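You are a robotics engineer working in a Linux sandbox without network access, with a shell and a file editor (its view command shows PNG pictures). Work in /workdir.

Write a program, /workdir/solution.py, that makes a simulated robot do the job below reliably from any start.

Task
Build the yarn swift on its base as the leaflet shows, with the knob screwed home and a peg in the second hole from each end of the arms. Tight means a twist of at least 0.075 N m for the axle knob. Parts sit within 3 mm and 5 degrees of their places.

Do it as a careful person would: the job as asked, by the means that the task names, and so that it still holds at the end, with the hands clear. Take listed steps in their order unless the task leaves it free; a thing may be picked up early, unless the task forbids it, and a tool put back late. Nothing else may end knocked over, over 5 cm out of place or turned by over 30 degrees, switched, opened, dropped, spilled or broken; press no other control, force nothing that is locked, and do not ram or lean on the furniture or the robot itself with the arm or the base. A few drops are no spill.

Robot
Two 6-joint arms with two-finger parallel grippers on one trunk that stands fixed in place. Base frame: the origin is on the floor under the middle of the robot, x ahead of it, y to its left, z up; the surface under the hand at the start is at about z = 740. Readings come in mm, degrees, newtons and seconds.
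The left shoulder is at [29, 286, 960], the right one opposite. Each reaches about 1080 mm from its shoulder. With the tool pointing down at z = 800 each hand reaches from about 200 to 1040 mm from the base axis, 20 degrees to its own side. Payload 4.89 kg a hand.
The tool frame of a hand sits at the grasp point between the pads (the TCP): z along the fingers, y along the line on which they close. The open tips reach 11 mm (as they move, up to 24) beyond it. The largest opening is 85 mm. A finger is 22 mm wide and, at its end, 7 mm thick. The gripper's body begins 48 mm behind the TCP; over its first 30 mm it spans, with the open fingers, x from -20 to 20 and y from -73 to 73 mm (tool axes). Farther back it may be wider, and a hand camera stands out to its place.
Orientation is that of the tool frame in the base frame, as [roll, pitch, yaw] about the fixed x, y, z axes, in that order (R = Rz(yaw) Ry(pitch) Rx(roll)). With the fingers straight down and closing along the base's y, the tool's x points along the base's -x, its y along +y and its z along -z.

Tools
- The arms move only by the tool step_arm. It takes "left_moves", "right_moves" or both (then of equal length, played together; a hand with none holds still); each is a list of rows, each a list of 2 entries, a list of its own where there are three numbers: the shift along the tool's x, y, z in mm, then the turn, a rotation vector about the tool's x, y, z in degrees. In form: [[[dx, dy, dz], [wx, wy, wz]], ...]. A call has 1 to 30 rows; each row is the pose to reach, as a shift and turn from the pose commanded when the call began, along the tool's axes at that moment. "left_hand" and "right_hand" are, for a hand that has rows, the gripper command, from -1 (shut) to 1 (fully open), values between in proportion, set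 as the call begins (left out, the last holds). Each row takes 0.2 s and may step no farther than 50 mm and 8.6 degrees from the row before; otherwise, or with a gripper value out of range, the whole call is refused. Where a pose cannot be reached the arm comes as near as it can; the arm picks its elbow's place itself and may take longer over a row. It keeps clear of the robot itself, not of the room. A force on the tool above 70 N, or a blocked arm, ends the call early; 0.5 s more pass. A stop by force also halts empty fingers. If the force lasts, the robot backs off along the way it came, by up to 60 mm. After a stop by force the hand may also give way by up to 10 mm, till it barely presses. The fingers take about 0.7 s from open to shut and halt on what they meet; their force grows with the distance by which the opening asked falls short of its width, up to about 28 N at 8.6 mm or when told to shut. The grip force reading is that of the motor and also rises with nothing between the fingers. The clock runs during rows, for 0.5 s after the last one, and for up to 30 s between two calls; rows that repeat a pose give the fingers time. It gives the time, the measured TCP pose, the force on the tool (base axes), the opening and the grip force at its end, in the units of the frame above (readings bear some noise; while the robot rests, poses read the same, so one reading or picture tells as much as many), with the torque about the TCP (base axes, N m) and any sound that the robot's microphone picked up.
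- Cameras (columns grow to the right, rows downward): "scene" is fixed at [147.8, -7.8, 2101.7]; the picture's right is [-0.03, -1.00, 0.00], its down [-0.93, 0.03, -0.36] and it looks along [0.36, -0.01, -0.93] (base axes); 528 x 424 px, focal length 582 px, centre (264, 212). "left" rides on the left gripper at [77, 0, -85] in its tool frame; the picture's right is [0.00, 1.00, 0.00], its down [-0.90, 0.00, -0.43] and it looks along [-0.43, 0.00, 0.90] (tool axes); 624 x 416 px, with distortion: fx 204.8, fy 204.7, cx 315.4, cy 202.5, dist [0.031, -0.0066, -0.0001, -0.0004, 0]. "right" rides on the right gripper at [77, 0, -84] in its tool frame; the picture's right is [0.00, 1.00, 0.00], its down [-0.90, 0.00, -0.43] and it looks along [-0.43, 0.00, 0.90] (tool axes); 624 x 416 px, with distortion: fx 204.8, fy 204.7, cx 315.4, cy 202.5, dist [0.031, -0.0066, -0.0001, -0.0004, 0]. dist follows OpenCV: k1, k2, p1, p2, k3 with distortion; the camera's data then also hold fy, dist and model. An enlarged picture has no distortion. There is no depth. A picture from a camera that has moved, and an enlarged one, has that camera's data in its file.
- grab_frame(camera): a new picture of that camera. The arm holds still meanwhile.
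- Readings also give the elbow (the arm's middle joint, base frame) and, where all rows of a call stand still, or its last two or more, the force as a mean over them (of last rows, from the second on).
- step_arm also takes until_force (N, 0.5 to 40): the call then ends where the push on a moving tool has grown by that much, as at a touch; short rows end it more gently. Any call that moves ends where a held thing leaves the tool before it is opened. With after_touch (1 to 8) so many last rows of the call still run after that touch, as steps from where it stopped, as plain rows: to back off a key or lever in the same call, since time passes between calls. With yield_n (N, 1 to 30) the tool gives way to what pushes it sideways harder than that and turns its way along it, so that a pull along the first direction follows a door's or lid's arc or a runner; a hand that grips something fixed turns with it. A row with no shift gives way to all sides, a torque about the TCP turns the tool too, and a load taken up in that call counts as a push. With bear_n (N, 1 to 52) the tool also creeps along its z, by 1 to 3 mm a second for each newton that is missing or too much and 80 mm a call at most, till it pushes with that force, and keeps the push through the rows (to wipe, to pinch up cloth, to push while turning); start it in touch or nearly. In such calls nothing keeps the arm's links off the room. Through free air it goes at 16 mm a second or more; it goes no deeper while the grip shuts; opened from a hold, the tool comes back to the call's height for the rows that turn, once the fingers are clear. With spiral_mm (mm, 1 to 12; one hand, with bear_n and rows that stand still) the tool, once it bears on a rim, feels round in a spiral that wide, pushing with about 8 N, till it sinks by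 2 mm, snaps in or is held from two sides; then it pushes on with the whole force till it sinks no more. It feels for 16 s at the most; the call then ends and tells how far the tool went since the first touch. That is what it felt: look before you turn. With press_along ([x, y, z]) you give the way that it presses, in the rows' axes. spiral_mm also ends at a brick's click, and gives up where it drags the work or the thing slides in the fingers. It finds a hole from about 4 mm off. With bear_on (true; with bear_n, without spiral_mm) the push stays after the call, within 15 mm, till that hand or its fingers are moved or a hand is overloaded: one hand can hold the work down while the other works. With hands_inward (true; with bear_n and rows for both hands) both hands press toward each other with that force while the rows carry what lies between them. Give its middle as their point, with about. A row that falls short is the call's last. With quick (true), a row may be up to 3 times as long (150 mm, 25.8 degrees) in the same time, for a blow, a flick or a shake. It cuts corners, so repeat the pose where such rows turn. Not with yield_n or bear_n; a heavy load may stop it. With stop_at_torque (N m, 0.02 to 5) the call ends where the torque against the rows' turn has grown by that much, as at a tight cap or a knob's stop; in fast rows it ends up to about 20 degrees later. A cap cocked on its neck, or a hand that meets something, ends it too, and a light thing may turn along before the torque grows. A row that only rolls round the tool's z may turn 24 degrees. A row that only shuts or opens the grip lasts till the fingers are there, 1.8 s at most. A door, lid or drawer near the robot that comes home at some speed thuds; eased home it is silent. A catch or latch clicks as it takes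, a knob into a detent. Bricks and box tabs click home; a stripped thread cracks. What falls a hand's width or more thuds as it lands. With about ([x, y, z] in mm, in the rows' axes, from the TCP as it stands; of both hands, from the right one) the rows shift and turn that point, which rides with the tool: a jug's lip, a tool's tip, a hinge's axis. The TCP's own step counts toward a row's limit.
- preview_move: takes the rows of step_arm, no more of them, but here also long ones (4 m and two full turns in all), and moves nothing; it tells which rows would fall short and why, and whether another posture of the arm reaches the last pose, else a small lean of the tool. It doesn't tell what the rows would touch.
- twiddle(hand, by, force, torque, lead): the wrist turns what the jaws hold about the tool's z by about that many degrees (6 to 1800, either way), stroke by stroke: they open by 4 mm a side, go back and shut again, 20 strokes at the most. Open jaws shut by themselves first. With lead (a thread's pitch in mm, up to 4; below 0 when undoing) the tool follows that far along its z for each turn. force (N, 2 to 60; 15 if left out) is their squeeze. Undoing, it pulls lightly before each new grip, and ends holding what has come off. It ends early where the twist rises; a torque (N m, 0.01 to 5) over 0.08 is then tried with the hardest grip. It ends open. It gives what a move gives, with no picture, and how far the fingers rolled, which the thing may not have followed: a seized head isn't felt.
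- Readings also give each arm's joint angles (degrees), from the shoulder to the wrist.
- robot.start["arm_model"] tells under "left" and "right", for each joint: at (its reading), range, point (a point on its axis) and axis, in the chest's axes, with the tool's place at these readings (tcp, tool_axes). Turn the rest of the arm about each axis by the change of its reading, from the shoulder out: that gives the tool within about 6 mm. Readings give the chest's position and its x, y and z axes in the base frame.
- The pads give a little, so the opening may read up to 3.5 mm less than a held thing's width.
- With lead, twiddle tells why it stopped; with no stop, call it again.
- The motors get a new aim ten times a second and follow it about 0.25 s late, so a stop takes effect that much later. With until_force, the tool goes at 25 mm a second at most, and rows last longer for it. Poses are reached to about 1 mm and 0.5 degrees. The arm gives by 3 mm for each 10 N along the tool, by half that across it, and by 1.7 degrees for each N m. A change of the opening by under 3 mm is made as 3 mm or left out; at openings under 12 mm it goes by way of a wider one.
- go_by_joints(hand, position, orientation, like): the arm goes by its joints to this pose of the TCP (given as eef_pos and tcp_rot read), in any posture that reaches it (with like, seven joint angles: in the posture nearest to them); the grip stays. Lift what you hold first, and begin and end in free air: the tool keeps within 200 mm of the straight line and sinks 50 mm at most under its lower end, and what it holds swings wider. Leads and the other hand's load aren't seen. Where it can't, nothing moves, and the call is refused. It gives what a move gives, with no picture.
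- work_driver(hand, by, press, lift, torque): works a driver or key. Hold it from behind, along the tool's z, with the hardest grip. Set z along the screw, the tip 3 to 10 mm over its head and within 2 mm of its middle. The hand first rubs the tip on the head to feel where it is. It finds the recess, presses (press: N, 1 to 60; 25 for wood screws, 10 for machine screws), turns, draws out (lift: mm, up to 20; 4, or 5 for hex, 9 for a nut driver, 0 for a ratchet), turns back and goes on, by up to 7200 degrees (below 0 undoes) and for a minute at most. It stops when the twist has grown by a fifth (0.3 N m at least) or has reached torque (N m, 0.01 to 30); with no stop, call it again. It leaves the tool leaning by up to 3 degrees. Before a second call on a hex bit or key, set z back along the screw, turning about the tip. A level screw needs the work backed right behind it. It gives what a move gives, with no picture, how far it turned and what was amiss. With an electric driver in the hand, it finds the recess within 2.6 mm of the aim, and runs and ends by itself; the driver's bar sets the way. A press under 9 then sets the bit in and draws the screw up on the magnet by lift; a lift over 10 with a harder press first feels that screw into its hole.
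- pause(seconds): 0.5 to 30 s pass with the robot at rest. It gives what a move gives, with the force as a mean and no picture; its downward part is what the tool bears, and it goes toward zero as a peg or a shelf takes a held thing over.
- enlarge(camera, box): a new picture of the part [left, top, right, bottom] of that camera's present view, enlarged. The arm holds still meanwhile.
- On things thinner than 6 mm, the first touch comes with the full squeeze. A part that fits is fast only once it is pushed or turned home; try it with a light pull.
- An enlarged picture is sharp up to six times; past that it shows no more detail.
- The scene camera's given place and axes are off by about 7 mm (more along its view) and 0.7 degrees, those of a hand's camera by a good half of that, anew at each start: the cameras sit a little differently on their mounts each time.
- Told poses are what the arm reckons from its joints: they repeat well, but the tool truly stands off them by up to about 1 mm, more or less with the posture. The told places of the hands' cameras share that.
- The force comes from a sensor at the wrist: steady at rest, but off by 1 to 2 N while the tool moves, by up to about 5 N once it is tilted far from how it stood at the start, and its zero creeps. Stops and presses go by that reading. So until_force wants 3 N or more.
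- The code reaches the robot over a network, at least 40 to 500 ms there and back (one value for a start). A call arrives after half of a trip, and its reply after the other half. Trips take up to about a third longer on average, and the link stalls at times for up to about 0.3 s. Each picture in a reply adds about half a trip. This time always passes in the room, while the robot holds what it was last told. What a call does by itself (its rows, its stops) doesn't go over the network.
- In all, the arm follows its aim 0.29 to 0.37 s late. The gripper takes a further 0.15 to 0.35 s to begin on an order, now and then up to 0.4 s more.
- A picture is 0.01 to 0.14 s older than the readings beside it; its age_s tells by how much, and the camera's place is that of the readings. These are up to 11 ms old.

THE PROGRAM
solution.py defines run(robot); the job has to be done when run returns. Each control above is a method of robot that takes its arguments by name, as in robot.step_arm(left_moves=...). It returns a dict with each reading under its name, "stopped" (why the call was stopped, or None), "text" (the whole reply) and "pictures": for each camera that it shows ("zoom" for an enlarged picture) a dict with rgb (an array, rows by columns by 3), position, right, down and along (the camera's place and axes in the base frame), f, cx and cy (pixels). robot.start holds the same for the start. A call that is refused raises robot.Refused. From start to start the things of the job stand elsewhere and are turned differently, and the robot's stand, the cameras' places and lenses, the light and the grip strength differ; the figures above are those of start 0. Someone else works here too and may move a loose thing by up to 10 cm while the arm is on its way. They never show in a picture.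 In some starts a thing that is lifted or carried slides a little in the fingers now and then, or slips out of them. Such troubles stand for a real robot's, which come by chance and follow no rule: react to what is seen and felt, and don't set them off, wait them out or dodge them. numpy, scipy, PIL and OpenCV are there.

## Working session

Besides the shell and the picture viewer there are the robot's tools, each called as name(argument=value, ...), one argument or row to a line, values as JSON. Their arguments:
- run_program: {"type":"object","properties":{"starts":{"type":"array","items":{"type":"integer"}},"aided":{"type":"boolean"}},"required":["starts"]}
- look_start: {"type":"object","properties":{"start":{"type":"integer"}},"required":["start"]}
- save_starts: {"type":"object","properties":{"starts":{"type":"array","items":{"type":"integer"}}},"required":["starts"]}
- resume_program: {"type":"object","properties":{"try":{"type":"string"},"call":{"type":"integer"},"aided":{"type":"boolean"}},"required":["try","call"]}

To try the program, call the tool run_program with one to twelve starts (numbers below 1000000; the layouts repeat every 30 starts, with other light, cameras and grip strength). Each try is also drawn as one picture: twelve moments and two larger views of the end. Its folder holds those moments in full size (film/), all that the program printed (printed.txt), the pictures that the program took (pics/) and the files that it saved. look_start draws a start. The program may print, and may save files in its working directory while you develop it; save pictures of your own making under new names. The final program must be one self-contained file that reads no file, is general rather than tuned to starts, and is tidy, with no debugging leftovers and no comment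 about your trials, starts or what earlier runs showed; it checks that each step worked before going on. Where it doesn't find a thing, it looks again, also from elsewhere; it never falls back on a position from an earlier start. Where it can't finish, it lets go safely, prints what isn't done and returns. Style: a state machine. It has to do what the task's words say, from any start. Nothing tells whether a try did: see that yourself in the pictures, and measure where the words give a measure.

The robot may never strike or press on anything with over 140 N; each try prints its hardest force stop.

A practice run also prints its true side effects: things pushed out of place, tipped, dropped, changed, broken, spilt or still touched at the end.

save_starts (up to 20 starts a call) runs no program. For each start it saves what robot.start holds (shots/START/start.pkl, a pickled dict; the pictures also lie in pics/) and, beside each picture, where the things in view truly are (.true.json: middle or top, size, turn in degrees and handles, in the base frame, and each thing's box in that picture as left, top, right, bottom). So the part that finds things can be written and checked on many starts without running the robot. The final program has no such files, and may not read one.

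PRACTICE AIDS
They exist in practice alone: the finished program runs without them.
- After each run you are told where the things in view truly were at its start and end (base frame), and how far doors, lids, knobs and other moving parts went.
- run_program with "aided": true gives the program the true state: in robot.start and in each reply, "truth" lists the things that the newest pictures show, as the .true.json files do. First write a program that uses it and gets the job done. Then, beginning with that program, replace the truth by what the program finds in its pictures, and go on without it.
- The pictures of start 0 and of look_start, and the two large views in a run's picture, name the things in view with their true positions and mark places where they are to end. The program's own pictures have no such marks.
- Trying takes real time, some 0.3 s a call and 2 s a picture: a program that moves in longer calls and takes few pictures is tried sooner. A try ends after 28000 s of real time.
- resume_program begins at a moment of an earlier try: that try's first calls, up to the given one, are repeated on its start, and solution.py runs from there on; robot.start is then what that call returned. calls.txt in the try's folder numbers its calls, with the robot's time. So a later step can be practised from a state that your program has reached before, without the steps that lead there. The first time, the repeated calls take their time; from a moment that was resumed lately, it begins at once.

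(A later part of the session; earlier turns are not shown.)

```bash
cd /workdir; cat src/c_find.py src/d_hand.py
```

```text
# ---------------------------------------------------------------- finding things

TABLE = 740.0
# Hues, as log ratios of red to green and of green to blue, and how widely they scatter.
COLOURS = {"base": (0.29, 0.22, 0.12), "foot": (0.31, 0.24, 0.12), "hub": (0.31, 0.24, 0.12), "arm": (0.18, 0.34, 0.11),
           "knob": (0.29, 1.05, 0.28), "peg": (0.52, 0.58, 0.14), "rest": (0.02, 0.05, 0.09),
           "arm tray": (0.14, 0.3, 0.12), "fittings tray": (0.14, 0.3, 0.12)}

UPRIGHT, OVERTURNED, ON_SIDE, LYING = np.eye(3), turn(X, 180), turn(X, 90), turn(Y, 90)
# The ways a thing can lie, each with the turn after which it looks the same again (0: any turn).
USUAL_LIES = {"base": [(UPRIGHT, 180)], "foot": [(UPRIGHT, 180)], "hub": [(UPRIGHT, 0)], "knob": [(UPRIGHT, 0)],
              "arm": [(UPRIGHT, 180), (OVERTURNED, 180)], "peg": [], "rest": [(UPRIGHT, 0)],
              "arm tray": [(UPRIGHT, 180)], "fittings tray": [(UPRIGHT, 360)]}
FALLEN_LIES = {"foot": [(OVERTURNED, 180), (ON_SIDE, 360)], "hub": [(LYING, 180)], "arm": [(ON_SIDE, 360)],
               "knob": [(OVERTURNED, 0), (turn(Y, 50), 360), (LYING, 360)], "peg": [(LYING, 360)], "rest": [(LYING, 180)]}


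def likeness(rgb, kind, cast):
    """How much each colour is like that of the kind, from 0 to 1; the brighter channels may be clipped."""
    red, green, blue = np.moveaxis(np.log(rgb + 10), -1, 0)
    warm, yellow = (float(part) for part in COLOURS[kind][:2] + cast)
    white = float(np.log(265))
    level = np.minimum(blue, white + 0.35 - warm - yellow)
    due_green, due_red = np.minimum(level + yellow, white), np.minimum(level + yellow + warm, white)
    miss = (red - green - due_red + due_green) ** 2 + (green - blue - due_green + level) ** 2
    return np.exp(-0.5 * miss / COLOURS[kind][2] ** 2)


def surface_colours(view, kind, pose, others=()):
    """The colours that a view shows where a supposed thing is."""
    skin = SHAPES[kind].skin
    points = pose(skin[::1 + len(skin) // 300] * 0.93)
    pixels = view.project(points[view.shows(points, others)])
    return view.sample(view.rgb, pixels[None])[0] if len(pixels) else np.zeros((0, 3))


def colour_match(views, kind, pose, others):
    """The share of a supposed thing's visible surface that has its colour."""
    matches = [likeness(surface_colours(view, kind, pose, others), kind, view.cast) for view in views]
    return float(np.concatenate([[0], *matches]).mean())


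def colour_cast(views, kind, pose):
    """How far the hue that the views give to a known thing is off its true one."""
    levels = np.log(np.concatenate([surface_colours(view, kind, pose) for view in views]) + 10)
    return np.median(-np.diff(levels), axis=0) - COLOURS[kind][:2]


class Template:
    """What a thing shows from straight above: edge points with their normals, and points of its face."""

    def __init__(self, shape, lie):
        eye = lie.T @ (3000 * Z)
        points, tangents = shape.outline(eye)
        seen = ~shape.hides(eye, points + 2.5 * unit(eye), -0.3)
        points, tangents = points[seen] @ lie.T, tangents[seen] @ lie.T
        level = np.abs(tangents[:, 2]) < 0.8
        pick = np.random.default_rng(0).permutation(np.flatnonzero(level))[:90]
        self.points, self.normals = points[pick] * FLAT, np.degrees(np.arctan2(tangents[pick, 0], -tangents[pick, 1]))
        self.height = float(np.median(points[pick, 2]))
        self.depth = -float((shape.skin @ lie.T)[:, 2].min())
        self.radius = float(np.linalg.norm(self.points, axis=1).max())
        spots = np.random.default_rng(0).uniform(self.points.min(axis=0), self.points.max(axis=0), (200, 3)) - 200 * Z
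        self.face = spots[shape.hides(eye, spots * [0.93, 0.93, 1] @ lie, -2.5)][:24] * FLAT * 0.9


class Plan:
    """A picture redrawn as the view from straight above of the level plane at a height."""

    PITCH, CELLS, BINS = 2.5, 400, 8

    @classmethod
    def corner_for(cls, view, height):
        sight = view.ray(view.centre)
        middle = view.camera.p + sight * min((height - view.camera.p[2]) / min(sight[2], -0.1), 450)
        return middle * FLAT - FLAT * cls.PITCH * cls.CELLS / 2 + height * Z

    @classmethod
    def redraw(cls, view, corner, fineness):
        lens = np.array([[view.f, 0, view.centre[0]], [0, view.f, view.centre[1]], [0, 0, 1]])
        pitch = cls.PITCH / fineness
        warp = lens @ view.camera.R.T @ np.column_stack([pitch * X, pitch * Y, corner - view.camera.p])
        return cv2.warpPerspective(view.rgb, warp, (fineness * cls.CELLS,) * 2, flags=cv2.INTER_LINEAR | cv2.WARP_INVERSE_MAP)

    @classmethod
    def peaks(cls, scores, corner, least, count):
        """The highest peaks of a map of scores, as (point, cell)."""
        cells = zip(*np.nonzero((scores == cv2.dilate(scores, np.ones((11, 11)))) & (scores > least)))
        return [(corner + cls.PITCH * np.array([column, row, 0]), (row, column))
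                for row, column in sorted(cells, key=lambda cell: -scores[cell])[:count]]

    def __init__(self, view, height, kind):
        self.corner = self.corner_for(view, height)
        rgb = self.redraw(view, self.corner, 2)
        tone = cv2.GaussianBlur(np.log(rgb + 40), (0, 0), 0.7)
        dx, dy = cv2.Sobel(tone, -1, 1, 0) / 8, cv2.Sobel(tone, -1, 0, 1) / 8
        xx, xy, yy = (np.einsum("ijk,ijk->ij", a, b) for a, b in ((dx, dx), (dx, dy), (dy, dy)))
        energy = xx + yy + 1e-9
        strength = energy / (energy + 0.03 ** 2)
        self.edges = []
        for k in range(self.BINS):
            c, s = map(float, heading(180 * k / self.BINS)[:2])
            share = (c * c * xx + 2 * c * s * xy + s * s * yy) / energy
            self.edges.append(np.ascontiguousarray(cv2.dilate(strength * (share * share) ** 2, np.ones((3, 3)))[::2, ::2]))
        self.colour = likeness(rgb[::2, ::2], kind, view.cast)

    def gather(self, layers, points):
        """For every cell: the mean of the layers at the given offsets from it."""
        n = self.CELLS
        total = np.zeros((n, n), np.float32)
        for layer, (x, y) in zip(layers, np.rint(points[:, :2] / self.PITCH).astype(int)):
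            total[max(-y, 0):n - max(y, 0), max(-x, 0):n - max(x, 0)] += layer[max(y, 0):n + min(y, 0), max(x, 0):n + min(x, 0)]
        return total / len(points)

    def matches(self, template, period, count):
        """The best places for the template, as (point, yaw)."""
        best, yaws = np.zeros((2, self.CELLS, self.CELLS), np.float32)
        for yaw in np.arange(0, max(period, 1), min(np.degrees(5 / template.radius), 12)):
            R = turn(Z, yaw).T
            bins = np.rint((template.normals + yaw) * self.BINS / 180).astype(int) % self.BINS
            score = self.gather([self.edges[k] for k in bins], template.points @ R)
            score *= 0.3 + 0.7 * self.gather(itertools.repeat(self.colour), template.face @ R)
            yaws[score > best] = yaw
            best = np.maximum(best, score)
        return [(point, yaws[cell]) for point, cell in self.peaks(best, self.corner, 0.22, count)]


def guesses(view, kind, lies, floor, count):
    """Poses in which a thing of the kind may lie in the view, on a floor of about that height."""
    for lie, period in lies:
        template = Template(SHAPES[kind], lie)
        plan = Plan(view, floor + template.depth + template.height, kind)
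        for point, yaw in plan.matches(template, period, count):
            yield Pose(point - template.height * Z, turn(Z, yaw) @ lie)


def standing_pegs(views, floor):
    """Poses in which pegs may stand in holes at that height: plumb lines that have their colour all the way up."""
    corner = Plan.corner_for(views[0], floor + 39)
    votes = np.mean([likeness(Plan.redraw(view, corner + z * Z, 1), "peg", view.cast)
                     for view in views for z in np.linspace(-36, 52, 9)], axis=0)
    return [Pose(point) for point, _ in Plan.peaks(cv2.GaussianBlur(votes, (0, 0), 1.5), corner, 0.25, 8)]


# ---------------------------------------------------------------- the hands

class Trouble(Exception):
    """A step did not go as planned."""


class Hand:
    """One arm with its gripper and camera. aim is the pose last commanded, pose the one measured."""

    ARM_SPAN, ARM_OFFSET, WRIST, TOOL = 817.0, 134.0, 100.0, 242.0
    OPEN = 85.0

    def __init__(self, robot, name):
        start = robot.start
        self.robot, self.name, self.side = robot, name, 1 if name == "left" else -1
        chest = Pose(start["chest position"], np.transpose(start["chest axes"]))
        self.shoulder = chest(start["arm_model"][name]["point"][0])
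        self.home = Pose([430, 520 * self.side, 1070], tool_down(0))
        self.mount, self.cast = Pose(), np.zeros(2)
        self.load = self.hold = None
        self.read(start)
        self.aim = self.pose
        picture = start["pictures"][name]
        self.eye = self.pose.inv() @ camera_pose(picture)
        self.f, self.centre, self.size = picture["f"], np.array([picture["cx"], picture["cy"]]), np.array(picture["rgb"].shape[1::-1])

    def read(self, reply):
        R = Rotation.from_euler("xyz", reply[self.name + "_tcp_rot"], degrees=True).as_matrix()
        self.pose = Pose(reply[self.name + "_eef_pos"], R)
        self.opening = float(np.clip(reply[self.name + "_opening"], 0, self.OPEN))
        self.force = np.array(reply[self.name + "_ft_force"], float)
        return reply

    def wrist_axes(self, p, z):
        """For a tool at p pointing along z: the reach left in the arm, and the tool's x and y at zero roll."""
        wrist = p - self.TOOL * z - self.shoulder
        pan = bearing(wrist) + self.side * np.degrees(np.arcsin(self.ARM_OFFSET / max(norm(wrist[:2]), self.ARM_OFFSET)))
        across = heading(pan + 90)
        ahead = unit(np.cross(z, across))
        slack = self.ARM_SPAN - norm(wrist - self.WRIST * ahead + self.side * self.ARM_OFFSET * across)
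        return slack, -ahead, np.cross(ahead, z)

    def posture(self, pose):
        """The reach left in the arm and the roll of the last joint."""
        slack, x, y = self.wrist_axes(pose.p, pose.axis)
        return slack, bearing([pose.R[:, 0] @ x, pose.R[:, 0] @ y])

    def reaches(self, pose, spare):
        slack, roll = self.posture(pose)
        return slack > spare and abs(roll) < 172 - spare / 3

    def rolled(self, p, z, roll):
        _, x, y = self.wrist_axes(p, z)
        return Pose(p, np.column_stack([x, y, z]) @ turn(Z, roll))

    def way(self, a, b):
        """Poses from a to b on a straight line, rolling the way that the last joint allows."""
        rolls = self.posture(a)[1], self.posture(b)[1]
        count = max(norm(b.p - a.p) / 38, (abs(rolls[1] - rolls[0]) + angle_between(a.axis, b.axis)) / 7)
        return [self.rolled(a.p + t * (b.p - a.p), unit(a.axis + t * (b.axis - a.axis)), rolls[0] + t * (rolls[1] - rolls[0]))
                for t in np.linspace(0, 1, int(count) + 2)]

    def follow(self, poses, step=40.0, opening=None, **options):
        """Moves through the poses. Returns why the move was stopped, or None."""
        path = [self.aim]
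        for pose in poses:
            last = path[-1]
            shift, spin = pose.p - last.p, turn_of(pose.R @ last.R.T)
            count = int(max(norm(shift) / step, norm(spin) / 8.3)) + 1
            path += [Pose(last.p + t * shift, turn(spin, t) @ last.R) for t in np.arange(1, count + 1) / count]
        if opening is not None:
            options[self.name + "_hand"] = float(np.clip(2 * opening / self.OPEN - 1, -1, 1))
        path, stopped = path[1:], None
        while path and not stopped:
            rows = list(itertools.takewhile(lambda pose: norm(turn_of(self.aim.R.T @ pose.R)) < 160, path[:30]))
            path = path[len(rows):]
            options[self.name + "_moves"] = [[self.aim.local(p.p).tolist(), turn_of(self.aim.R.T @ p.R).tolist()] for p in rows]
            stopped = self.read(self.robot.step_arm(**options))["stopped"]
            self.aim = self.pose if stopped or "bear_n" in options else rows[-1]
        return stopped

    def move(self, poses, step=40.0, opening=None):
        """Moves through free air, and lets the measured pose correct the reckoning of the aim."""
        stopped = self.follow([*poses, poses[-1], poses[-1]], step, opening)
        if stopped:
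            raise Trouble(f"the {self.name} hand was stopped: {stopped}")
        shift, spin = self.pose.p - self.aim.p, turn_of(self.pose.R @ self.aim.R.T)
        trust = 1.0 if norm(shift) > 4 or norm(spin) > 1.5 else 0.35
        self.aim = Pose(self.aim.p + trust * shift, turn(spin, trust) @ self.aim.R)

    def settle_at(self, goal):
        """Goes to a pose as exactly as the joints allow. They stick in small moves, so each try takes a run-up."""
        aim = goal
        for _ in range(3):
            if self.follow([aim.moved(6 * Z + 5 * self.side * Y), aim.moved(6 * Z), aim, aim], 10):
                raise Trouble(f"the {self.name} hand was stopped over its goal")
            miss = goal.p - self.pose.p
            if norm(miss[:2]) < 0.35:
                break
            aim = aim.moved(miss)

    def set_opening(self, opening):
        self.follow([self.aim] * 2, opening=opening)
        before = np.inf
        while abs(self.opening - before) > 0.3:
            before = self.opening
            self.read(self.robot.pause(seconds=0.5))

    def pixels(self, tool, points):
        q = (tool @ self.eye @ self.mount).local(points)
        return self.f * q[:, :2] / np.maximum(q[:, 2:], 20) + self.centre

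    def sees(self, tool, points):
        """The share of the points that the camera has in view, past the fingers and the load, with the tool at a pose."""
        pixels, eye = self.pixels(tool, points), tool(self.eye.p)
        seen = ((pixels > 0) & (pixels < self.size)).all(axis=1)
        for shape, pose in ((gripper_shape(round(self.opening), False), tool), (self.load.shape, tool @ self.hold)):
            seen &= ~shape.hides(pose.local(eye), pose.local(points), 3.0)
        return float(seen.mean())

    def photo(self, points=None):
        """A picture, enlarged to the given points if there are any."""
        if points is None:
            picture = self.robot.grab_frame(camera=self.name)["pictures"][self.name]
        else:
            pixels = np.clip(self.pixels(self.pose, points), 0, self.size)
            low, high = pixels.min(axis=0), pixels.max(axis=0)
            half = self.size / 2 * np.clip(((high - low + 30) / self.size).max(), 0.22, 0.95)
            middle = np.clip((low + high) / 2, half, self.size - half)
            box = [int(edge) for edge in (*(middle - half), *(middle + half))]
            picture = self.robot.enlarge(camera=self.name, box=box)["pictures"]["zoom"]
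        self.pose = camera_pose(picture) @ self.eye.inv()
        view = View(picture, self.pose, self.opening, self.mount, self.cast)
        if self.load:
            view.blockers.append((self.load.shape, self.pose @ self.hold, 2.0))
        return view

    def viewpoint(self, point, distance, lean, roll, aside):
        """The pose from which the camera has the point above the fingers, aside degrees off its middle,
        with the tool leaning outward by lean."""
        z = turn(np.cross(unit((point - self.shoulder) * FLAT), Z), lean) @ -Z
        R = self.rolled(point - 100 * z, z, roll).R
        sight = self.eye.R @ unit(np.array([np.tan(np.radians(aside)), -0.21, 1]))
        return Pose(point - R @ (distance * sight + self.eye.p), R)
```

```bash
cd /workdir; cat src/e_world.py
```

```text
# ---------------------------------------------------------------- the table and what is on it

COUNTS = {"foot": 1, "arm": 2, "hub": 1, "knob": 1, "peg": 4, "rest": 4, "arm tray": 1, "fittings tray": 1}
TRAY_LOADS = {"arm tray": ("foot", "arm"), "fittings tray": ("hub", "knob", "peg", "rest")}
RACK = 28.0
BARS = ("base", "foot", "arm")
ARM_MIDDLE = lap_bar(44, 32, 20, 33, 1, [(0, 4.5, 1)])


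class Thing:
    def __init__(self, kind, pose):
        self.kind, self.shape, self.pose = kind, SHAPES[kind], pose
        self.inspected = False

    @property
    def skin(self):
        return self.pose(self.shape.skin)


def overlap(a, b):
    """How deep two things reach into each other."""
    return -min(a.shape.distance(a.pose.local(b.skin)).min(), b.shape.distance(b.pose.local(a.skin)).min())


def equivalents(kind, pose):
    """The poses in which a thing of the kind fills the same space."""
    if kind in BARS:
        return [pose, Pose(pose.p, pose.R @ turn(Z, 180))]
    axes = [pose.axis] + [-pose.axis] * (kind in ("hub", "rest"))
    level = turn(Z, bearing(pose.axis))
    return [Pose(pose.p, swing(Z, axis) @ level @ turn(Z, yaw)) for axis in axes if axis[2] > -0.7 or len(axes) == 1
            for yaw in range(0, 360, 15)]


def levelled(pose):
    """The pose with its steepest axis made plumb."""
    axis = pose.R[:, np.abs(pose.R[2]).argmax()]
    return Pose(pose.p, swing(axis, Z * np.sign(axis[2])) @ pose.R)


def tipped(thing):
    """A thing's supposed pose, and that pose tipped a little to each side."""
    pose = thing.pose
    along = unit(pose.R[:, 0] * FLAT) if thing.kind in BARS else heading(bearing(pose.axis))
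    tips = ((along, 14), (np.cross(Z, along), 3)) if thing.kind in BARS else ((along, 20), (np.cross(Z, along), 20))
    return [pose] + [Pose(pose.p, turn(axis, side * angle) @ pose.R) for axis, angle in tips for side in (-1, 1)]


def fit_resting(views, kind, guess, reach, others=()):
    """Fits a thing that rests somewhere: level, unless the views speak for a tilt."""
    shape = SHAPES[kind]
    fit = fit_pose(views, shape, guess, [reach] * 3 + [8, 8, 6], reach, others)
    if angle_between(fit.pose.R[2], levelled(fit.pose).R[2]) < 9:
        level = fit_pose(views, shape, levelled(fit.pose), [3, 3, 3, 0.2, 0.2, 3], 2.5, others)
        fit = level if level.score > fit.score - 0.025 else fit
    return fit


def fit_either_way_up(views, guess, reach, others=()):
    """Fits an arm; only its middle tells which way the notch opens."""
    fits = [fit_resting(views, "arm", pose, reach, others) for pose in (guess, guess @ Pose(R=OVERTURNED))]
    return max(fits, key=lambda fit: fit.score + fit_pose(views, ARM_MIDDLE, fit.pose, [0.2] * 6, 1.0, others).score)


def fit_thing(views, kind, guess, reach, others=()):
    return fit_either_way_up(views, guess, reach, others) if kind == "arm" else fit_resting(views, kind, guess, reach, others)


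class Grip:
    """A way to hold a part: the tool's pose in the part's frame, the part's width and how much it is disliked."""

    def __init__(self, tool, width, cost=0.0):
        self.tool, self.width, self.cost = tool, width, cost


def tip_grip(point, width, cost, tilt, edge, face=UPRIGHT):
    """The grip that has the point between the finger tips, by edge off their middle."""
    R = tool_down(0, tilt)
    return Grip(Pose(R=face.T) @ Pose(np.array(point) - R @ [edge, 0, finger_reach(width)], R), width, cost)


def bar_grips(width, height, depth, offset, faces):
    """Beside the middle, so that the axle passes the palm; best with the bore on the camera's side."""
    return [tip_grip([side * x, 0, height / 2 - depth + abs(tilt) / 12], width,
                     (x - offset) / 20 + (side < 0) * 0.6 + abs(tilt) / 25, tilt, -6 * np.sign(tilt), face)
            for face in faces for side in (1, -1) for x in (offset, offset + 15, offset + 35) for tilt in (0, -20, 20)]


def round_grips(width, z, tilts, lying_z):
    """At the height z from above, or across the middle of a part that lies on its side."""
    above = [tip_grip([0, 0, z + abs(tilt) / 12], width, cost, tilt, -6 * np.sign(tilt)) for tilt, cost in tilts]
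    return above + [tip_grip([0, 0, lying_z], width, 3, tilt, 4 * np.sign(tilt)) for tilt in (-45, 45, -135, 135)]


GRIPS = {
    "foot": bar_grips(45, 24, 18, 42, [UPRIGHT]),
    "arm": bar_grips(32, 20, 16, 40, [UPRIGHT, OVERTURNED]),
    "hub": round_grips(48, -4.5, [(0, 0), (-25, 0.8)], -6),
    "knob": round_grips(32, -4, [(0, 0)], -3),
    "peg": round_grips(14, 30, [(0, 0), (-20, 0.6), (-35, 1.0), (-48, 1.4)], 30),
    "rest": round_grips(38, -4, [(30, 0), (-30, 0.3), (42, 0.6), (-42, 0.9)], -4),
}


class World:
    """The things found so far, and the room that they leave to the hands."""

    def __init__(self):
        self.things, self.table, self.back = [], TABLE, np.inf

    def of_kind(self, kind):
        return [thing for thing in self.things if thing.kind == kind]

    def near(self, point, *but):
        """Shapes and poses of the things that may hide something at the point."""
        return [(t.shape, t.pose) for t in self.things if t not in but and norm(t.pose.p - point) < 330]

    def gap(self, points, but=()):
        """The least room around the points. The table and the trays may be passed closer than other things,
        and the space behind the base, where the leaflet leans back, counts as taken."""
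        least = min(4 * (points[:, 2].min() - self.table), (self.back + 0.45 * (points[:, 2] - self.table) - points[:, 0]).min())
        for thing in self.things:
            if thing not in but:
                skin = thing.skin
                close = ((points > skin.min(axis=0) - 25) & (points < skin.max(axis=0) + 25)).all(axis=1)
                if close.any():
                    distance = thing.shape.distance(thing.pose.local(points[close])).min()
                    least = min(least, distance * (4 if "tray" in thing.kind else 1))
        return least

    def room(self, hand, tool):
        """The least room around the hand and its load with the tool at a pose."""
        points = tool(gripper_shape(round(hand.opening)).skin)
        if hand.load:
            points = np.concatenate([points, (tool @ hand.hold)(hand.load.shape.skin)])
        return self.gap(points, [hand.load])

    def stand(self, hand, poses, grip, part, rise=60.0, margin=14.0):
        """For a part at any of the poses: the best place for the tool, as (cost, tool, opening around the part).
        The arm must reach it, and the place that much higher, with a margin."""
        ranked = []
        for pose in poses:
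            tool = pose @ grip.tool
            lean = angle_between(tool.axis, -Z)
            if lean < 66 - 0.7 * margin and hand.reaches(tool, margin) and hand.reaches(tool.moved(rise * Z), margin):
                slack, roll = hand.posture(tool.moved(rise * Z))
                ranked.append(((roll / 160) ** 2 + lean / 60 + max(0, 50 - slack) / 30, tool))
        best = (np.inf, None, None)
        for cost, tool in sorted(ranked, key=lambda option: option[0]):
            for spare, penalty in ((18, 0), (9, 0.8)):
                if cost + penalty < best[0]:
                    opening = min(round(grip.width + spare), 85)
                    points = np.concatenate([tool(gripper_shape(opening).skin), tool(gripper_shape(round(grip.width)).skin),
                                             tool.moved(-40 * tool.axis)(gripper_shape(opening).skin),
                                             tool.moved(-45 * tool.axis + 30 * Z)(gripper_shape(opening).skin)])
                    gap = self.gap(points, [part])
                    total = cost + penalty + max(0, 9 - gap) / 4
                    if gap > margin / 9 and total < best[0]:
                        best = (total, tool, opening)
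        return best

    def free_spots(self, part, lie, near):
        """Poses in which the part could be laid down between the trays' far ends, nearest first."""
        corners = np.concatenate([thing.skin for thing in self.things if thing.kind in ("base", "arm tray", "fittings tray")])
        low, high = corners.min(axis=0), corners.max(axis=0)
        height = self.table + 8 - (part.shape.skin @ lie.T)[:, 2].min()
        places = [np.array([x, y, height]) for x in np.arange(low[0], high[0], 30) for y in np.arange(low[1], high[1], 30)]
        for place in sorted(places, key=lambda place: norm(place - near)):
            for yaw in (0,) if lie is UPRIGHT and part.kind not in BARS else (0, 90, 180, 270):
                pose = Pose(place, turn(Z, yaw) @ lie)
                points = np.concatenate([pose(part.shape.skin) + rise * Z for rise in (10, 50, 90)])
                if (points.min(axis=0) > low)[:2].all() and self.gap(points, [part]) > 27:
                    yield pose

    def detect(self, views, kind, lies, floor):
        """Things of the kind that the views show on a floor of that height over the table, as (quality, thing)."""
        poses = [pose for view in views for pose in guesses(view, kind, lies, self.table + floor, COUNTS[kind] + 2)]
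        if kind == "peg":
            poses += standing_pegs(views, self.table + max(floor, RACK))
        found = []
        for n, guess in enumerate(poses):
            if any(norm(guess.p - pose.p) < 4 and norm(turn_of(guess.R @ pose.R.T)) < 4 for pose in poses[:n]):
                continue
            others = self.near(guess.p)
            fit = fit_thing(views, kind, guess, 5, others)
            colour = colour_match(views, kind, fit.pose, others)
            quality = fit.score * (1 + colour) / 2
            if quality > 0.33 and colour > 0.35 and fit.points > 30:
                thing = Thing(kind, fit.pose)
                found.append((quality + self.load_share(thing), thing))
        return found

    def load_share(self, tray):
        """For a tray: the share of the parts that belong on it that lie on it."""
        parts = [thing for thing in self.things if thing.kind in TRAY_LOADS.get(tray.kind, ())]
        return sum(tray.shape.hides(2000 * Z, tray.pose.local([part.pose.p - 200 * Z]), 0)[0] for part in parts) / max(len(parts), 1)

    def allows(self, thing):
        """Whether a thing can be where it is supposed: before the leaflet, held up, and in the way of no other."""
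        rivals = [other for other in self.things if ("tray" in other.kind) == ("tray" in thing.kind)]
        held_up = thing.skin[:, 2].min() < self.table + 18 or any(overlap(thing, other) > -6 for other in rivals)
        return thing.pose.p[0] < self.back + 30 and held_up and not any(self.clash(thing, other) for other in rivals)

    @staticmethod
    def clash(a, b):
        if a.kind == b.kind and norm(a.pose.p - b.pose.p) < 12:
            return True
        if {a.kind, b.kind} in ({"peg", "arm"}, {"peg", "rest"}) or (b.kind == "base" and norm((a.pose.p - b.pose.p)[:2]) < 4):
            return a.kind == "foot" and abs(wrap(a.pose.yaw - b.pose.yaw, 180)) < 20 and a.pose.p[2] < b.pose.p[2] + 12
        return overlap(a, b) > (2.5 if "tray" in a.kind else 4.5)

    def missing(self):
        return [kind for kind, count in COUNTS.items() if "tray" not in kind and len(self.of_kind(kind)) < count]

    def take_stock(self, view_sets):
        """Looks through sets of views for the things as they are laid out, and takes in the best of each kind."""
        for kind, count in COUNTS.items():
            found = [item for views in view_sets for item in self.detect(views, kind, USUAL_LIES[kind], 6 * ("tray" not in kind))]
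            for _, thing in sorted(found, key=lambda item: -item[0]):
                if len(self.of_kind(kind)) < count and self.allows(thing):
                    self.things.append(thing)

    def suspects(self, views, kind):
        """Where the views suggest a thing of the kind, however it lies and on whatever, best first."""
        found = [item for floor in (4, 24, 79) for item in self.detect(views, kind, USUAL_LIES[kind] + FALLEN_LIES[kind], floor)]
        things = [thing for _, thing in sorted(found, key=lambda item: -item[0]) if self.allows(thing)]
        return [thing for n, thing in enumerate(things) if all(norm(thing.pose.p - other.pose.p) > 3 for other in things[:n])]
```

```bash
cd /workdir; head -c 29000 src/f_job.py
```

```text
# ---------------------------------------------------------------- the job

STEPS = ([("cross foot", "foot"), ("hub", "hub"), ("lower arm", "arm"), ("upper arm", "arm"), ("knob", "knob")]
         + [(f"peg {n}", "peg") for n in range(1, 5)] + [(f"yarn rest {n}", "rest") for n in range(1, 5)])
FOOT, HUB, LOWER_ARM, UPPER_ARM, KNOB, FIRST_PEG, FIRST_REST, DONE = 0, 1, 2, 3, 4, 5, 9, 13
ARM_ANGLE = 45.0
PEG_HOLE = ARM_HOLES[-2]
KNOB_TWIST, KNOB_PITCH, KNOB_TRAVEL = 0.12, 1.25, 9.0
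SEEN, CLEARLY_SEEN = 0.42, 0.54
GUIDE_SPREAD = {"base": [3, 3, 1.5, 0.2, 0.2, 2], "arm": [3, 3, 1.5, 0.7, 0.7, 2], "peg": [3, 3, 1, 1.5, 1.5, 1]}


class Job:
    """The state machine. Each state is a method that returns the next one."""

    def __init__(self, robot):
        self.robot = robot
        self.hands = [Hand(robot, "left"), Hand(robot, "right")]
        self.hand = self.hands[0]
        self.world = World()
        self.base = self.part = self.grip = self.tool = self.swivel = None
        self.built, self.holes = {}, []
        self.surveyed = self.relay = False
        self.rounds = collections.Counter()

    def run(self):
        state = self.survey
        while state:
            self.rounds[self.step, state.__name__] += 1
            if self.rounds[self.step, state.__name__] > 14 and state != self.give_up:
                state = self.give_up
            try:
                state = state()
            except (Trouble, self.robot.Refused) as trouble:
                print(f"{self.step_name}: {trouble}")
                state = self.recover if state != self.give_up else None

    @property
    def step(self):
        return next(step for step in range(DONE + 1) if step not in self.built)

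    @property
    def step_name(self):
        return STEPS[self.step][0] if self.step < DONE else "last look"

    # ------------------------------------------------------------ moving and looking

    def use(self, hand):
        if hand is not self.hand:
            self.travel(self.hand.home)
            self.hand = hand

    def nearest_hand(self, point):
        return min(self.hands, key=lambda hand: norm(point - hand.shoulder))

    def travel(self, goal, opening=None):
        """Takes the working hand to the goal, as high over the things on the way as is needed."""
        hand, start = self.hand, self.hand.aim
        best = (-np.inf, None)
        for height in np.arange(min(start.p[2], goal.p[2], 1139), 1140, 15):
            way = hand.way(*(pose.moved(max(height - pose.p[2], 0) * Z) for pose in (start, goal)))
            if best[1] and any(hand.posture(pose)[0] < 2 for pose in way):
                break
            room = min(self.world.room(hand, pose) for pose in way)
            if room > best[0]:
                best = (room, way)
            if room > 14:
                break
        if best[0] < 2:
            raise Trouble("there is no free way for the hand")
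        way = best[1]
        rise = [way[0]] * 2 if way[0].p[2] > start.p[2] + 1 else []
        sink = [way[-1]] * 2 if way[-1].p[2] > goal.p[2] + 1 else []
        hand.move([*rise, *way[1:-1], *sink, goal], opening=opening)

    def view_from(self, point, distance, asides=(-16, 16), rolls=(0, 45, -45, 90, -90, 135, -135), leans=(0, 18, 36)):
        """Poses with a view of the point that the working hand can take."""
        hand = self.hand
        now = hand.posture(hand.aim)[1]
        for farther, lean, roll in itertools.product((0, 50, 110, 180), leans, sorted(rolls, key=lambda r: abs(r - now))):
            poses = [hand.viewpoint(point, distance + farther, lean, roll, aside) for aside in asides]
            if all(hand.reaches(pose, 12) and self.world.room(hand, pose) > 20 for pose in poses):
                return sorted(poses, key=lambda pose: norm(pose.p - hand.aim.p))
        return []

    def look(self, poses, points):
        views = []
        for pose in poses:
            self.travel(pose)
            views.append(self.hand.photo(points))
        if not views:
            raise Trouble("there is no place to look from")
        return views

    def look_at(self, thing):
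        skin = thing.skin - thing.pose.p
        return self.look(self.view_from(thing.pose.p, 165 + 0.3 * norm(np.ptp(skin, axis=0))), thing.pose.p + 1.15 * skin)

    def look_around(self, place, points=None):
        """Two views from high over a place, of the table round it or enlarged to the points."""
        place = place * FLAT + (self.world.table + 20) * Z
        corners = place + np.array([[x, y, 0] for x in (-210, 210) for y in (-210, 210)])
        return self.look(self.view_from(place, 350, (-12, 12), rolls=(0,)), corners if points is None else points)

    def refit(self, thing, views, spread=None, reach=4.0, guesses=(), least=SEEN):
        """Measures a thing anew in the views, within a spread if it is known how it rests. Tells whether it is there."""
        others = self.world.near(thing.pose.p, thing, self.hand.load)
        fits = [fit_thing(views, thing.kind, guess, reach, others) if spread is None else
                fit_pose(views, thing.shape, guess, spread, reach, others) for guess in guesses or [thing.pose]]
        fit = max(fits, key=lambda fit: fit.score * (fit.points > 20))
        if fit.score < least or fit.points <= 20:
            return False
        axle = self.base.pose.p
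        angle = bearing(fit.pose.p - axle) - bearing(thing.pose.p - axle) if thing.kind == "peg" else fit.pose.yaw - thing.pose.yaw
        shift = self.about_axle(angle).moved((fit.pose.p - axle) * (thing is self.base))
        for rider in self.riders(thing):
            rider.pose = shift @ rider.pose
        thing.pose = fit.pose
        return True

    def refit_built(self, thing, views):
        return self.refit(thing, views, GUIDE_SPREAD[thing.kind], guesses=[levelled(thing.pose)])

    @property
    def rotor(self):
        """The built parts that turn about the axle."""
        return [part for part in self.built.values() if part.kind in ("arm", "peg", "rest")]

    def riders(self, thing):
        """The built parts that move when the thing does."""
        if thing is self.base:
            return list(self.built.values())
        return self.rotor if thing in self.rotor and thing.kind != "rest" else []

    def about_axle(self, angle):
        return Pose(self.base.pose.p, turn(Z, angle)) @ Pose(-self.base.pose.p)

    def find_again(self, thing, views, floor, period):
        """Measures a built bar that may have moved far; of headings that look alike it keeps the nearest."""
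        found = [Pose(guess.p, turn(Z, wrap(guess.yaw - thing.pose.yaw, period)) @ levelled(thing.pose).R)
                 for guess in guesses(views[0], thing.kind, [(UPRIGHT, 180)], self.world.table + floor, 3)]
        if thing is not self.base:
            found = [Pose(thing.pose.p, pose.R) for pose in found]
        spread = np.array(GUIDE_SPREAD[thing.kind]) * [2, 2, 1, 1, 1, 1]
        return self.refit(thing, views, spread, 6, [levelled(thing.pose), *found]) and self.refit_built(thing, views)

    def measure_hold(self):
        """Measures where the load sits in the fingers; it may have slid."""
        hand, shape = self.hand, self.hand.load.shape
        near = shape.skin[np.linalg.norm(hand.hold(shape.skin), axis=1) < 125]
        view = hand.photo((hand.pose @ hand.hold)(1.25 * near))
        view.blockers.pop()
        pads = hand.pose @ Pose((finger_reach(hand.opening) - 10) * Z)
        believed = hand.pose @ hand.hold
        steady = fit_pose([view], shape, believed, [0.4, 1, 0.5, 0.4, 0.4, 0.4], 2.0, frame=pads)
        sideways, spread = (0, -7, 7), [5, 1.5, 5, 1, 8, 1]
        if hand.load.kind == "peg":
            # Its outline hardly tells how far a peg is from the camera, so it keeps its place across the pads.
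            pads, sideways, spread = Pose(pads.p, believed.R), (0,), [0.4, 1, 6, 1, 8, 1]
            pads.R = swing(hand.pose.axis, -believed.axis) @ hand.pose.R
        slides = [pads @ Pose([x, 0, z], turn(Y, pitch)) for x in sideways for z in (0, -5, 5, 10) for pitch in (0, -7, 7)]
        slid = max((fit_pose([view], shape, slide @ pads.inv() @ believed, spread, 4.0, frame=slide) for slide in slides),
                   key=lambda fit: fit.score)
        fit = slid if slid.score > steady.score + 0.025 else steady
        if fit.score < SEEN:
            raise Trouble("the part is not seen where it should be in the fingers")
        hand.hold = hand.pose.inv() @ fit.pose

    # ------------------------------------------------------------ where the parts go

    def seat(self, step):
        """The pose in which the part of a step ends, the thing that guides it there, and how far it slides on that."""
        base = Pose(self.base.pose(70 * Z) - 70 * Z, turn(Z, self.base.pose.yaw))
        if step >= FIRST_REST:
            peg = self.built[step - 4]
            return Pose(peg.pose(-32 * Z) * FLAT + base(74 * Z) * Z, peg.pose.R), peg, 95
        if step >= FIRST_PEG:
            arm, x = self.holes[step - FIRST_PEG]
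            return Pose(arm.pose(x * X) * FLAT + base(106 * Z) * Z), arm, 17
        if step == UPPER_ARM:
            return Pose(base(57 * Z), turn(Z, self.built[LOWER_ARM].pose.yaw + 90) @ OVERTURNED), self.base, 33
        height, yaw, slide = {FOOT: (0, 90, 92), HUB: (29.5, 0, 68), LOWER_ARM: (57, ARM_ANGLE, 33), KNOB: (78, 0, 12)}[step]
        return base @ Pose(height * Z, turn(Z, yaw)), self.base, slide

    def loose(self, kind):
        return [thing for thing in self.world.of_kind(kind) if thing not in self.built.values()]

    def plan(self, hands, parts):
        """The best (hand, part, grip) to take one of the parts straight to the present step's seat, or None."""
        seat, _, slide = self.seat(self.step)
        kind = parts[0].kind
        least, best = np.inf, None
        for hand, grip in itertools.product(hands, GRIPS[kind][:1] if kind == "knob" else GRIPS[kind]):
            if grip.cost < least:
                put = grip.cost + self.world.stand(hand, equivalents(kind, seat), grip, parts[0], slide + 22)[0]
                for part in parts:
                    cost = put + norm(part.pose.p - hand.shoulder) / 300
                    if cost < least:
                        cost += self.world.stand(hand, equivalents(kind, part.pose), grip, part)[0]
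                        if cost < least:
                            least, best = cost, (hand, part, grip)
        return best

    def plan_relay(self, hands, part):
        """A (hand, part, grip) to take a part to a spot from which it is easier to go on, or None."""
        options = [(grip.cost + self.world.stand(hand, equivalents(part.kind, part.pose), grip, part)[0], hand, grip)
                   for hand in hands for grip in GRIPS[part.kind]]
        for cost, hand, grip in sorted(options, key=lambda option: option[0])[:8]:
            if cost < np.inf and self.relay_spot(hand, part, grip, 14):
                return hand, part, grip
        return None

    def relay_spot(self, hand, part, grip, margin):
        """A pose of the tool that lays the part down where a hand can take it to its seat, or at least on its side."""
        seat, before = self.seat(self.step)[0], part.pose
        upright = [] if part.kind == "peg" else [OVERTURNED if self.step == UPPER_ARM else UPRIGHT]
        near = (seat.p + before.p) / 2
        try:
            for lie in upright + [LYING] * (part.kind in ("peg", "knob")):
                for part.pose in itertools.islice(self.world.free_spots(part, lie, near), 0, 120, 2):
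                    tool = self.world.stand(hand, equivalents(part.kind, part.pose), grip, part, margin=margin)[1]
                    if tool and (lie is LYING and part.kind == "knob" or self.plan(self.hands, [part])):
                        return tool
            return None
        finally:
            part.pose = before

    def tool_at_seat(self):
        """Where the tool is when the load, as it is held, is seated; close to the pose chosen before, if there is one."""
        hand = self.hand
        seat, _, slide = self.seat(self.step)
        grip, poses = Grip(hand.hold.inv(), self.grip.width), equivalents(self.part.kind, seat)
        if self.tool is None:
            return self.world.stand(hand, poses, grip, self.part, slide + 20, margin=3)[1]
        return min((pose @ grip.tool for pose in poses), key=lambda tool: norm(turn_of(tool.R @ self.tool.R.T)))

    # ------------------------------------------------------------ states: taking stock

    def survey(self):
        """Finds the base, calibrates both cameras on it and takes stock of the table on either side."""
        left, right = self.hands
        self.use(left)
        self.hand = right
        self.travel(right.home, Hand.OPEN)
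        self.hand = left
        self.find_base()
        view_sets = [self.look_around(self.base.pose.p + 320 * Y)]
        self.use(right)
        if not self.calibrate(self.base):
            raise Trouble("the second camera does not see the base")
        view_sets.append(self.look_around(self.base.pose.p - 320 * Y))
        self.world.take_stock(view_sets)
        self.surveyed = True
        return self.choose

    def find_base(self):
        for x, y in ((700, 0), (600, 0), (820, 0), (700, 250), (700, -200)):
            views = self.look(self.view_from(np.array([x, y, TABLE]), 380, (0,), rolls=(0,)), None)
            fits = [fit_pose(views, SHAPES["base"], guess, [8, 8, 8, 1, 1, 4], 6)
                    for guess in guesses(views[0], "base", USUAL_LIES["base"], TABLE, 3)]
            for fit in sorted(fits, key=lambda fit: -fit.score)[:2]:
                self.base = Thing("base", fit.pose)
                self.world.things = [self.base]
                if fit.score > 0.35 and self.calibrate(self.base):
                    self.world.table, self.world.back = self.base.pose.p[2] - 12, self.base.pose.p[0] + 185
                    return
        raise Trouble("the base is not found")

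    def calibrate(self, base):
        """Fits the working hand's camera mount, and with it the base, to views from several sides, far and near."""
        mount, middle = self.hand.mount, base.pose(20 * Z)
        end = min(base.pose([[-80, 0, 12], [80, 0, 12]]), key=lambda point: norm(point - self.hand.shoulder))
        stations = ((middle, 270, (-80, -50), (0, 18, 36)), (middle, 400, (0,), (0, 18)), (end, 165, (0,), (0, 18)),
                    (middle, 270, (0,), (30, 42)), (middle, 270, (80, 50), (0, 18, 36)))
        views = self.look([pose for point, distance, rolls, leans in stations
                           for pose in self.view_from(point, distance, (0,), rolls, leans)], base.skin)
        for reach in (14, 7):
            fit = fit_pose(views, base.shape, base.pose, [12, 12, 3, 0.3, 0.3, 5], reach, calibrate=True)
            if fit.score > 0.52 and len(views) > 2:
                base.pose, self.hand.cast = fit.pose, colour_cast(views, "base", fit.pose)
                return True
            mount.p, mount.R = np.zeros(3), np.eye(3)
        return False

    def remeasure(self):
        """Measures the swift anew from above: the base may have been moved, and the arms turned."""
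        if not self.find_again(self.base, views := self.look_around(self.base.pose.p), 0, 90 if self.built else 180):
            raise Trouble("the base is not seen")
        for step in (UPPER_ARM, LOWER_ARM):
            if step in self.built and not self.find_again(self.built[step], views, 59, 90 if UPPER_ARM in self.built else 180):
                raise Trouble(f"the {STEPS[step][0]} is not seen")
        if self.hand.load:
            return self.align
        return self.review if self.step == DONE else self.choose

    def search(self):
        """Looks for a missing part, first where it was last known to be, then all over the table.
        What the wide views suggest has to be borne out by enlarged ones."""
        kind = self.world.missing()[0]
        last = self.part.pose.p if self.part and self.part.kind == kind else self.base.pose.p
        places = [self.base.pose.p + [x, y, 0] for x in (30, -150) for y in (0, -280, 280, -540, 540)]
        for place in [last, *sorted(places, key=lambda place: norm(place - last))]:
            self.use(self.nearest_hand(place))
            for thing in self.world.suspects(self.look_around(place), kind)[:4]:
                views = self.look_around(place, thing.pose(1.3 * thing.shape.skin))
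                if self.refit(thing, views, guesses=tipped(thing), least=CLEARLY_SEEN) and self.world.allows(thing):
                    self.world.things.append(thing)
                    return self.choose
        return self.give_up

    # ------------------------------------------------------------ states: fetching a part

    def choose(self):
        """Picks the part and the hand for the next step."""
        if self.step == DONE:
            return self.remeasure
        if self.world.missing():
            return self.search
        if self.step >= FIRST_PEG and not self.holes:
            self.holes = sorted(((self.built[n], x) for n in (LOWER_ARM, UPPER_ARM) for x in (-PEG_HOLE, PEG_HOLE)),
                                key=lambda hole: -norm(hole[0].pose(hole[1] * X) - self.hands[1].shoulder))
        parts = self.loose(STEPS[self.step][1])
        plan = self.plan(self.hands, parts)
        for part in parts:
            if plan is None and not part.inspected:
                plan = (self.nearest_hand(part.pose.p), part, None)
        for part in parts:
            plan = plan or self.plan_relay(self.hands, part)
        if plan is None:
            self.swivel = self.freeing_swivel(parts[0])
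            if self.swivel is None:
                raise Trouble("no grip takes the part to its place")
            return self.turn_arms
        hand, self.part, self.grip = plan
        self.use(hand)
        return self.inspect

    def inspect(self):
        """Measures the part from close by and settles on the grip."""
        part = self.part
        views = self.look_at(part)
        if not self.refit(part, views, guesses=tipped(part)):
            self.world.things.remove(part)
            return self.search
        part.inspected = True
        if part.kind == "knob" and norm((part.pose.p - self.base.pose.p)[:2]) < 4:
            return self.reach_knob
        plan = self.plan([self.hand], [part])
        self.relay = plan is None and self.plan(self.hands, self.loose(part.kind)) is None
        if self.relay:
            plan = self.plan_relay([self.hand], part)
        if plan is None:
            return self.choose
        self.grip = plan[2]
        return self.grasp

    def enclose(self, tool, opening):
        """Brings the open fingers round the part, after a last look. Tells whether it was still there."""
        hand, part, before = self.hand, self.part, self.part.pose
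        self.travel(tool.moved(-45 * tool.axis), opening)
        if not self.refit(part, [hand.photo(part.skin)], [3, 3, 0.3, 0.3, 0.3, 2], 3.0) or norm(part.pose.p - before.p) > 2.5:
            return False
        tool = tool.moved((part.pose(before.local(tool.p)) - tool.p) * FLAT)
        if hand.follow([tool.moved(-35 * tool.axis), tool, tool], 5, until_force=7):
            raise Trouble("the fingers met something on the way down")
        return True

    def shut(self, width):
        self.hand.set_opening(0)
        if abs(self.hand.opening - width) > 4:
            raise Trouble(f"the fingers shut to {self.hand.opening:.0f} mm on a part of {width} mm")

    def grasp(self):
        """Takes the part and lifts it."""
        hand, part, grip = self.hand, self.part, self.grip
        _, tool, opening = self.world.stand(hand, equivalents(part.kind, part.pose), grip, part)
        if not self.enclose(tool, opening):
            return self.inspect
        self.shut(grip.width)
        hand.load, hand.hold = part, hand.pose.inv() @ part.pose
        hand.hold.p[1] = 0
        on_guide = norm((part.pose.p - self.seat(self.step)[0].p)[:2]) < 5
        hand.move([hand.aim.moved((self.seat(self.step)[2] + 15 if on_guide else 50) * Z)], 10)
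        self.measure_hold()
        return self.set_down if self.relay else self.align

    def set_down(self):
        """Lays the load on a free spot, to take it again."""
        hand, part = self.hand, self.part
        tool = self.relay_spot(hand, part, Grip(hand.hold.inv(), self.grip.width), 4)
        if tool is None:
            spot = next(self.world.free_spots(part, levelled(hand.pose @ hand.hold).R, hand.pose.p), None)
            if spot is None:
                raise Trouble("there is no room to lay the part down")
            tool = spot @ hand.hold.inv()
        self.travel(tool.moved(25 * Z))
        hand.follow([tool.moved(-16 * Z)], 4, until_force=4)
        part.pose, part.inspected = hand.pose @ hand.hold, False
        self.let_go()
        return self.choose

    def let_go(self):
        hand = self.hand
        hand.load = None
        hand.set_opening(min(max(hand.opening + 16, 30), Hand.OPEN))
        hand.move([hand.aim.moved(-45 * hand.aim.axis)], 15)

    # ------------------------------------------------------------ states: setting a part in

    def side_view(self, over, side, points):
        """A pose a little to one side of the given one from which the points are not hidden by the loaded hand."""
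        hand, right = self.hand, unit(over.R[:, 1] * FLAT)
        shifts = [side * far * right + back * np.cross(right, -Z) for far in (20, 45, 70) for back in (0, 35, -30, 60)]
        poses = [over.moved(shift) for shift in shifts if hand.reaches(over.moved(shift), 3)]
        poses.sort(key=lambda pose: norm(pose.p - over.p - side * 45 * right) / 200 - hand.sees(pose, points))
        return next((pose for pose in poses if self.world.room(hand, pose) > 8), over)

    def align(self):
        """Measures the guide from both sides of the load, then holds the load just over it."""
        hand = self.hand
        self.tool = None
        self.tool = self.tool_at_seat()
        if self.tool is None:
            return self.set_down
        seat, guide, slide = self.seat(self.step)
        over = self.tool.moved((slide + 20) * Z)
        cover = guide.skin[np.linalg.norm(guide.skin - seat.p, axis=1) < (170 if guide is self.base else 105)]
        sides = [self.side_view(over, side, cover) for side in (-1, 1)]
        views = self.look(sorted(sides, key=lambda pose: norm(pose.p - hand.aim.p)), cover)
        guides = [guide] + [self.built[LOWER_ARM]] if self.step == UPPER_ARM else [guide]
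        if not all(self.refit_built(thing, views) for thing in guides):
            return self.remeasure
        self.travel(self.tool_at_seat().moved((slide + 15) * Z))
        self.measure_hold()
        self.tool = self.tool_at_seat()
        seat = self.seat(self.step)[0]
        hand.settle_at(self.tool.moved((slide + 4) * seat.axis * np.sign(seat.axis[2])))
        return self.insert

    def insert(self):
        """Lowers the part by touch. Where it catches, it is rubbed to and fro under a light load."""
        hand = self.hand
        seat, _, slide = self.seat(self.step)
        up = seat.axis * np.sign(seat.axis[2])
        wanted = KNOB_TRAVEL if self.step == KNOB else 0.0
        line = hand.aim.moved(-(hand.pose.p[2] - self.tool.p[2]) * up)
        rubs, lowest = 0, np.inf
        while True:
            hand.follow([line.moved((wanted - 6) * up)], 4, until_force=5)
            if hand.opening < self.grip.width - 5:
                raise Trouble("the part has left the fingers")
            short = hand.pose.p[2] - self.tool.p[2] - wanted
            rubs, lowest = 1 if short < lowest - 2 else rubs + 1, min(short, lowest)
            if short < (1.5 if rubs == 1 else 3):
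                return self.screw if self.step == KNOB else self.release
            if rubs > 3:
                raise Trouble(f"the part catches {short:.0f} mm over its seat")
            centre, stroke = line.moved((short + wanted) * up), 0.5 + 1.3 * rubs
            strokes = [centre.moved(side * stroke * heading(a + 45 * rubs)) for a in (45, 135) for side in (1, -1, 0)]
            hand.follow(strokes, stroke / 2.7, bear_n=4, press_along=(-up @ hand.aim.R).tolist())

    def reach_knob(self):
        """Brings the fingers round a knob that is already on the axle."""
        self.grip = GRIPS["knob"][0]
        _, tool, opening = self.world.stand(self.hand, equivalents("knob", levelled(self.part.pose)), self.grip, self.part, 45, 3)
        if tool is None:
            self.use(self.nearest_hand(self.part.pose.p))
            return self.inspect
        return self.screw if self.enclose(tool, opening) else self.inspect

    def screw(self):
        """Turns the knob until it is tight."""
        hand = self.hand
        hand.load, self.part.pose = None, self.seat(KNOB)[0]
        for _ in range(5):
            reply = hand.read(self.robot.twiddle(hand=hand.name, by=1080, force=15, torque=KNOB_TWIST, lead=KNOB_PITCH))
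            hand.aim = hand.pose
            if "torque" in (reply["stopped"] or ""):
                return self.release
        raise Trouble("the knob does not get tight")

    def release(self):
        self.part.pose = self.seat(self.step)[0]
        self.let_go()
        return self.check

    def seated(self, step, part, views):
        """Whether the views show the part in the place of the step."""
        if not self.refit(part, views):
            return False
        seat = self.seat(step)[0]
        off, lean = part.pose.p - seat.p, angle_between(part.pose.axis, seat.axis)
        if part.kind in ("hub", "rest"):
            lean = min(lean, 180 - lean)
        skew = abs(wrap(part.pose.yaw - seat.yaw, 180)) if part.kind in BARS else 0
        return norm(off[:2]) < 6 and abs(off[2]) < 2.5 and lean < 4 and skew < 10

    def check(self):
        """Looks whether the part sits where it belongs."""
        step = self.step
        if not self.seated(step, self.part, self.look_at(self.part)):
            raise Trouble("the part is not seen in its place")
        self.built[step] = self.part
        return self.remeasure if step == KNOB else self.choose

    # ------------------------------------------------------------ states: the end, and setbacks

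    def review(self):
        """Turns the arms as the leaflet shows them if they have drifted, and leaves the swift."""
        self.swivel = wrap(self.base.pose.yaw + ARM_ANGLE - self.built[LOWER_ARM].pose.yaw, 180)
        if abs(self.swivel) > 1.2 and self.rounds[DONE, "turn_arms"] < 3:
            return self.turn_arms
        self.travel(self.hand.home)
        print("The yarn swift is built.")
        return None

    def turn_arms(self):
        """Takes an arm near its middle and leads it round the axle by the swivel angle."""
        arc = [self.about_axle(angle) for angle in np.linspace(0, self.swivel, 3 + int(abs(self.swivel) / 3))]
        options = [(*self.world.stand(hand, [pose], grip, arm), hand, grip, arm)
                   for hand in self.hands for arm in self.rotor if arm.kind == "arm"
                   for pose in equivalents("arm", arm.pose) for grip in GRIPS["arm"]]
        options.sort(key=lambda option: option[0] + option[4].cost + (option[3] is not self.hand))
        for _, tool, opening, hand, self.grip, self.part in options:
            if tool and hand.reaches(arc[-1] @ tool.moved(45 * Z), 5):
                self.use(hand)
                if self.enclose(tool, opening):
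                    self.shut(self.grip.width)
                    hand.follow([shift @ hand.aim for shift in [*arc, arc[-1]]], 4, until_force=8)
                    self.let_go()
                    self.swivel_model(self.swivel)
                return self.remeasure
        raise Trouble("no hand can turn the arms")

    def swivel_model(self, angle):
        for part in self.rotor:
            part.pose = self.about_axle(angle) @ part.pose

    def freeing_swivel(self, part):
        """An angle by which the arms can be turned off a part that lies under them, or None."""
        for angle in (25, -25, 45, -45) if self.rotor else ():
            self.swivel_model(angle)
            free = self.plan(self.hands, [part]) or self.plan_relay(self.hands, part)
            self.swivel_model(-angle)
            if free:
                return angle
        return None

    def recover(self):
        """Gets the hand clear and goes back to where the trouble can be seen."""
        hand, part = self.hand, self.part
        hand.read(self.robot.pause(seconds=1.5))
        hand.aim = hand.pose
        if hand.load and hand.opening > self.grip.width - 5:
            seat, _, slide = self.seat(self.step)
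            depth = seat.p[2] + slide + 15 - (hand.pose @ hand.hold).p[2]
            if depth > 0:
                hand.move([hand.aim.moved(depth * Z)], 6)
            return self.align i
```

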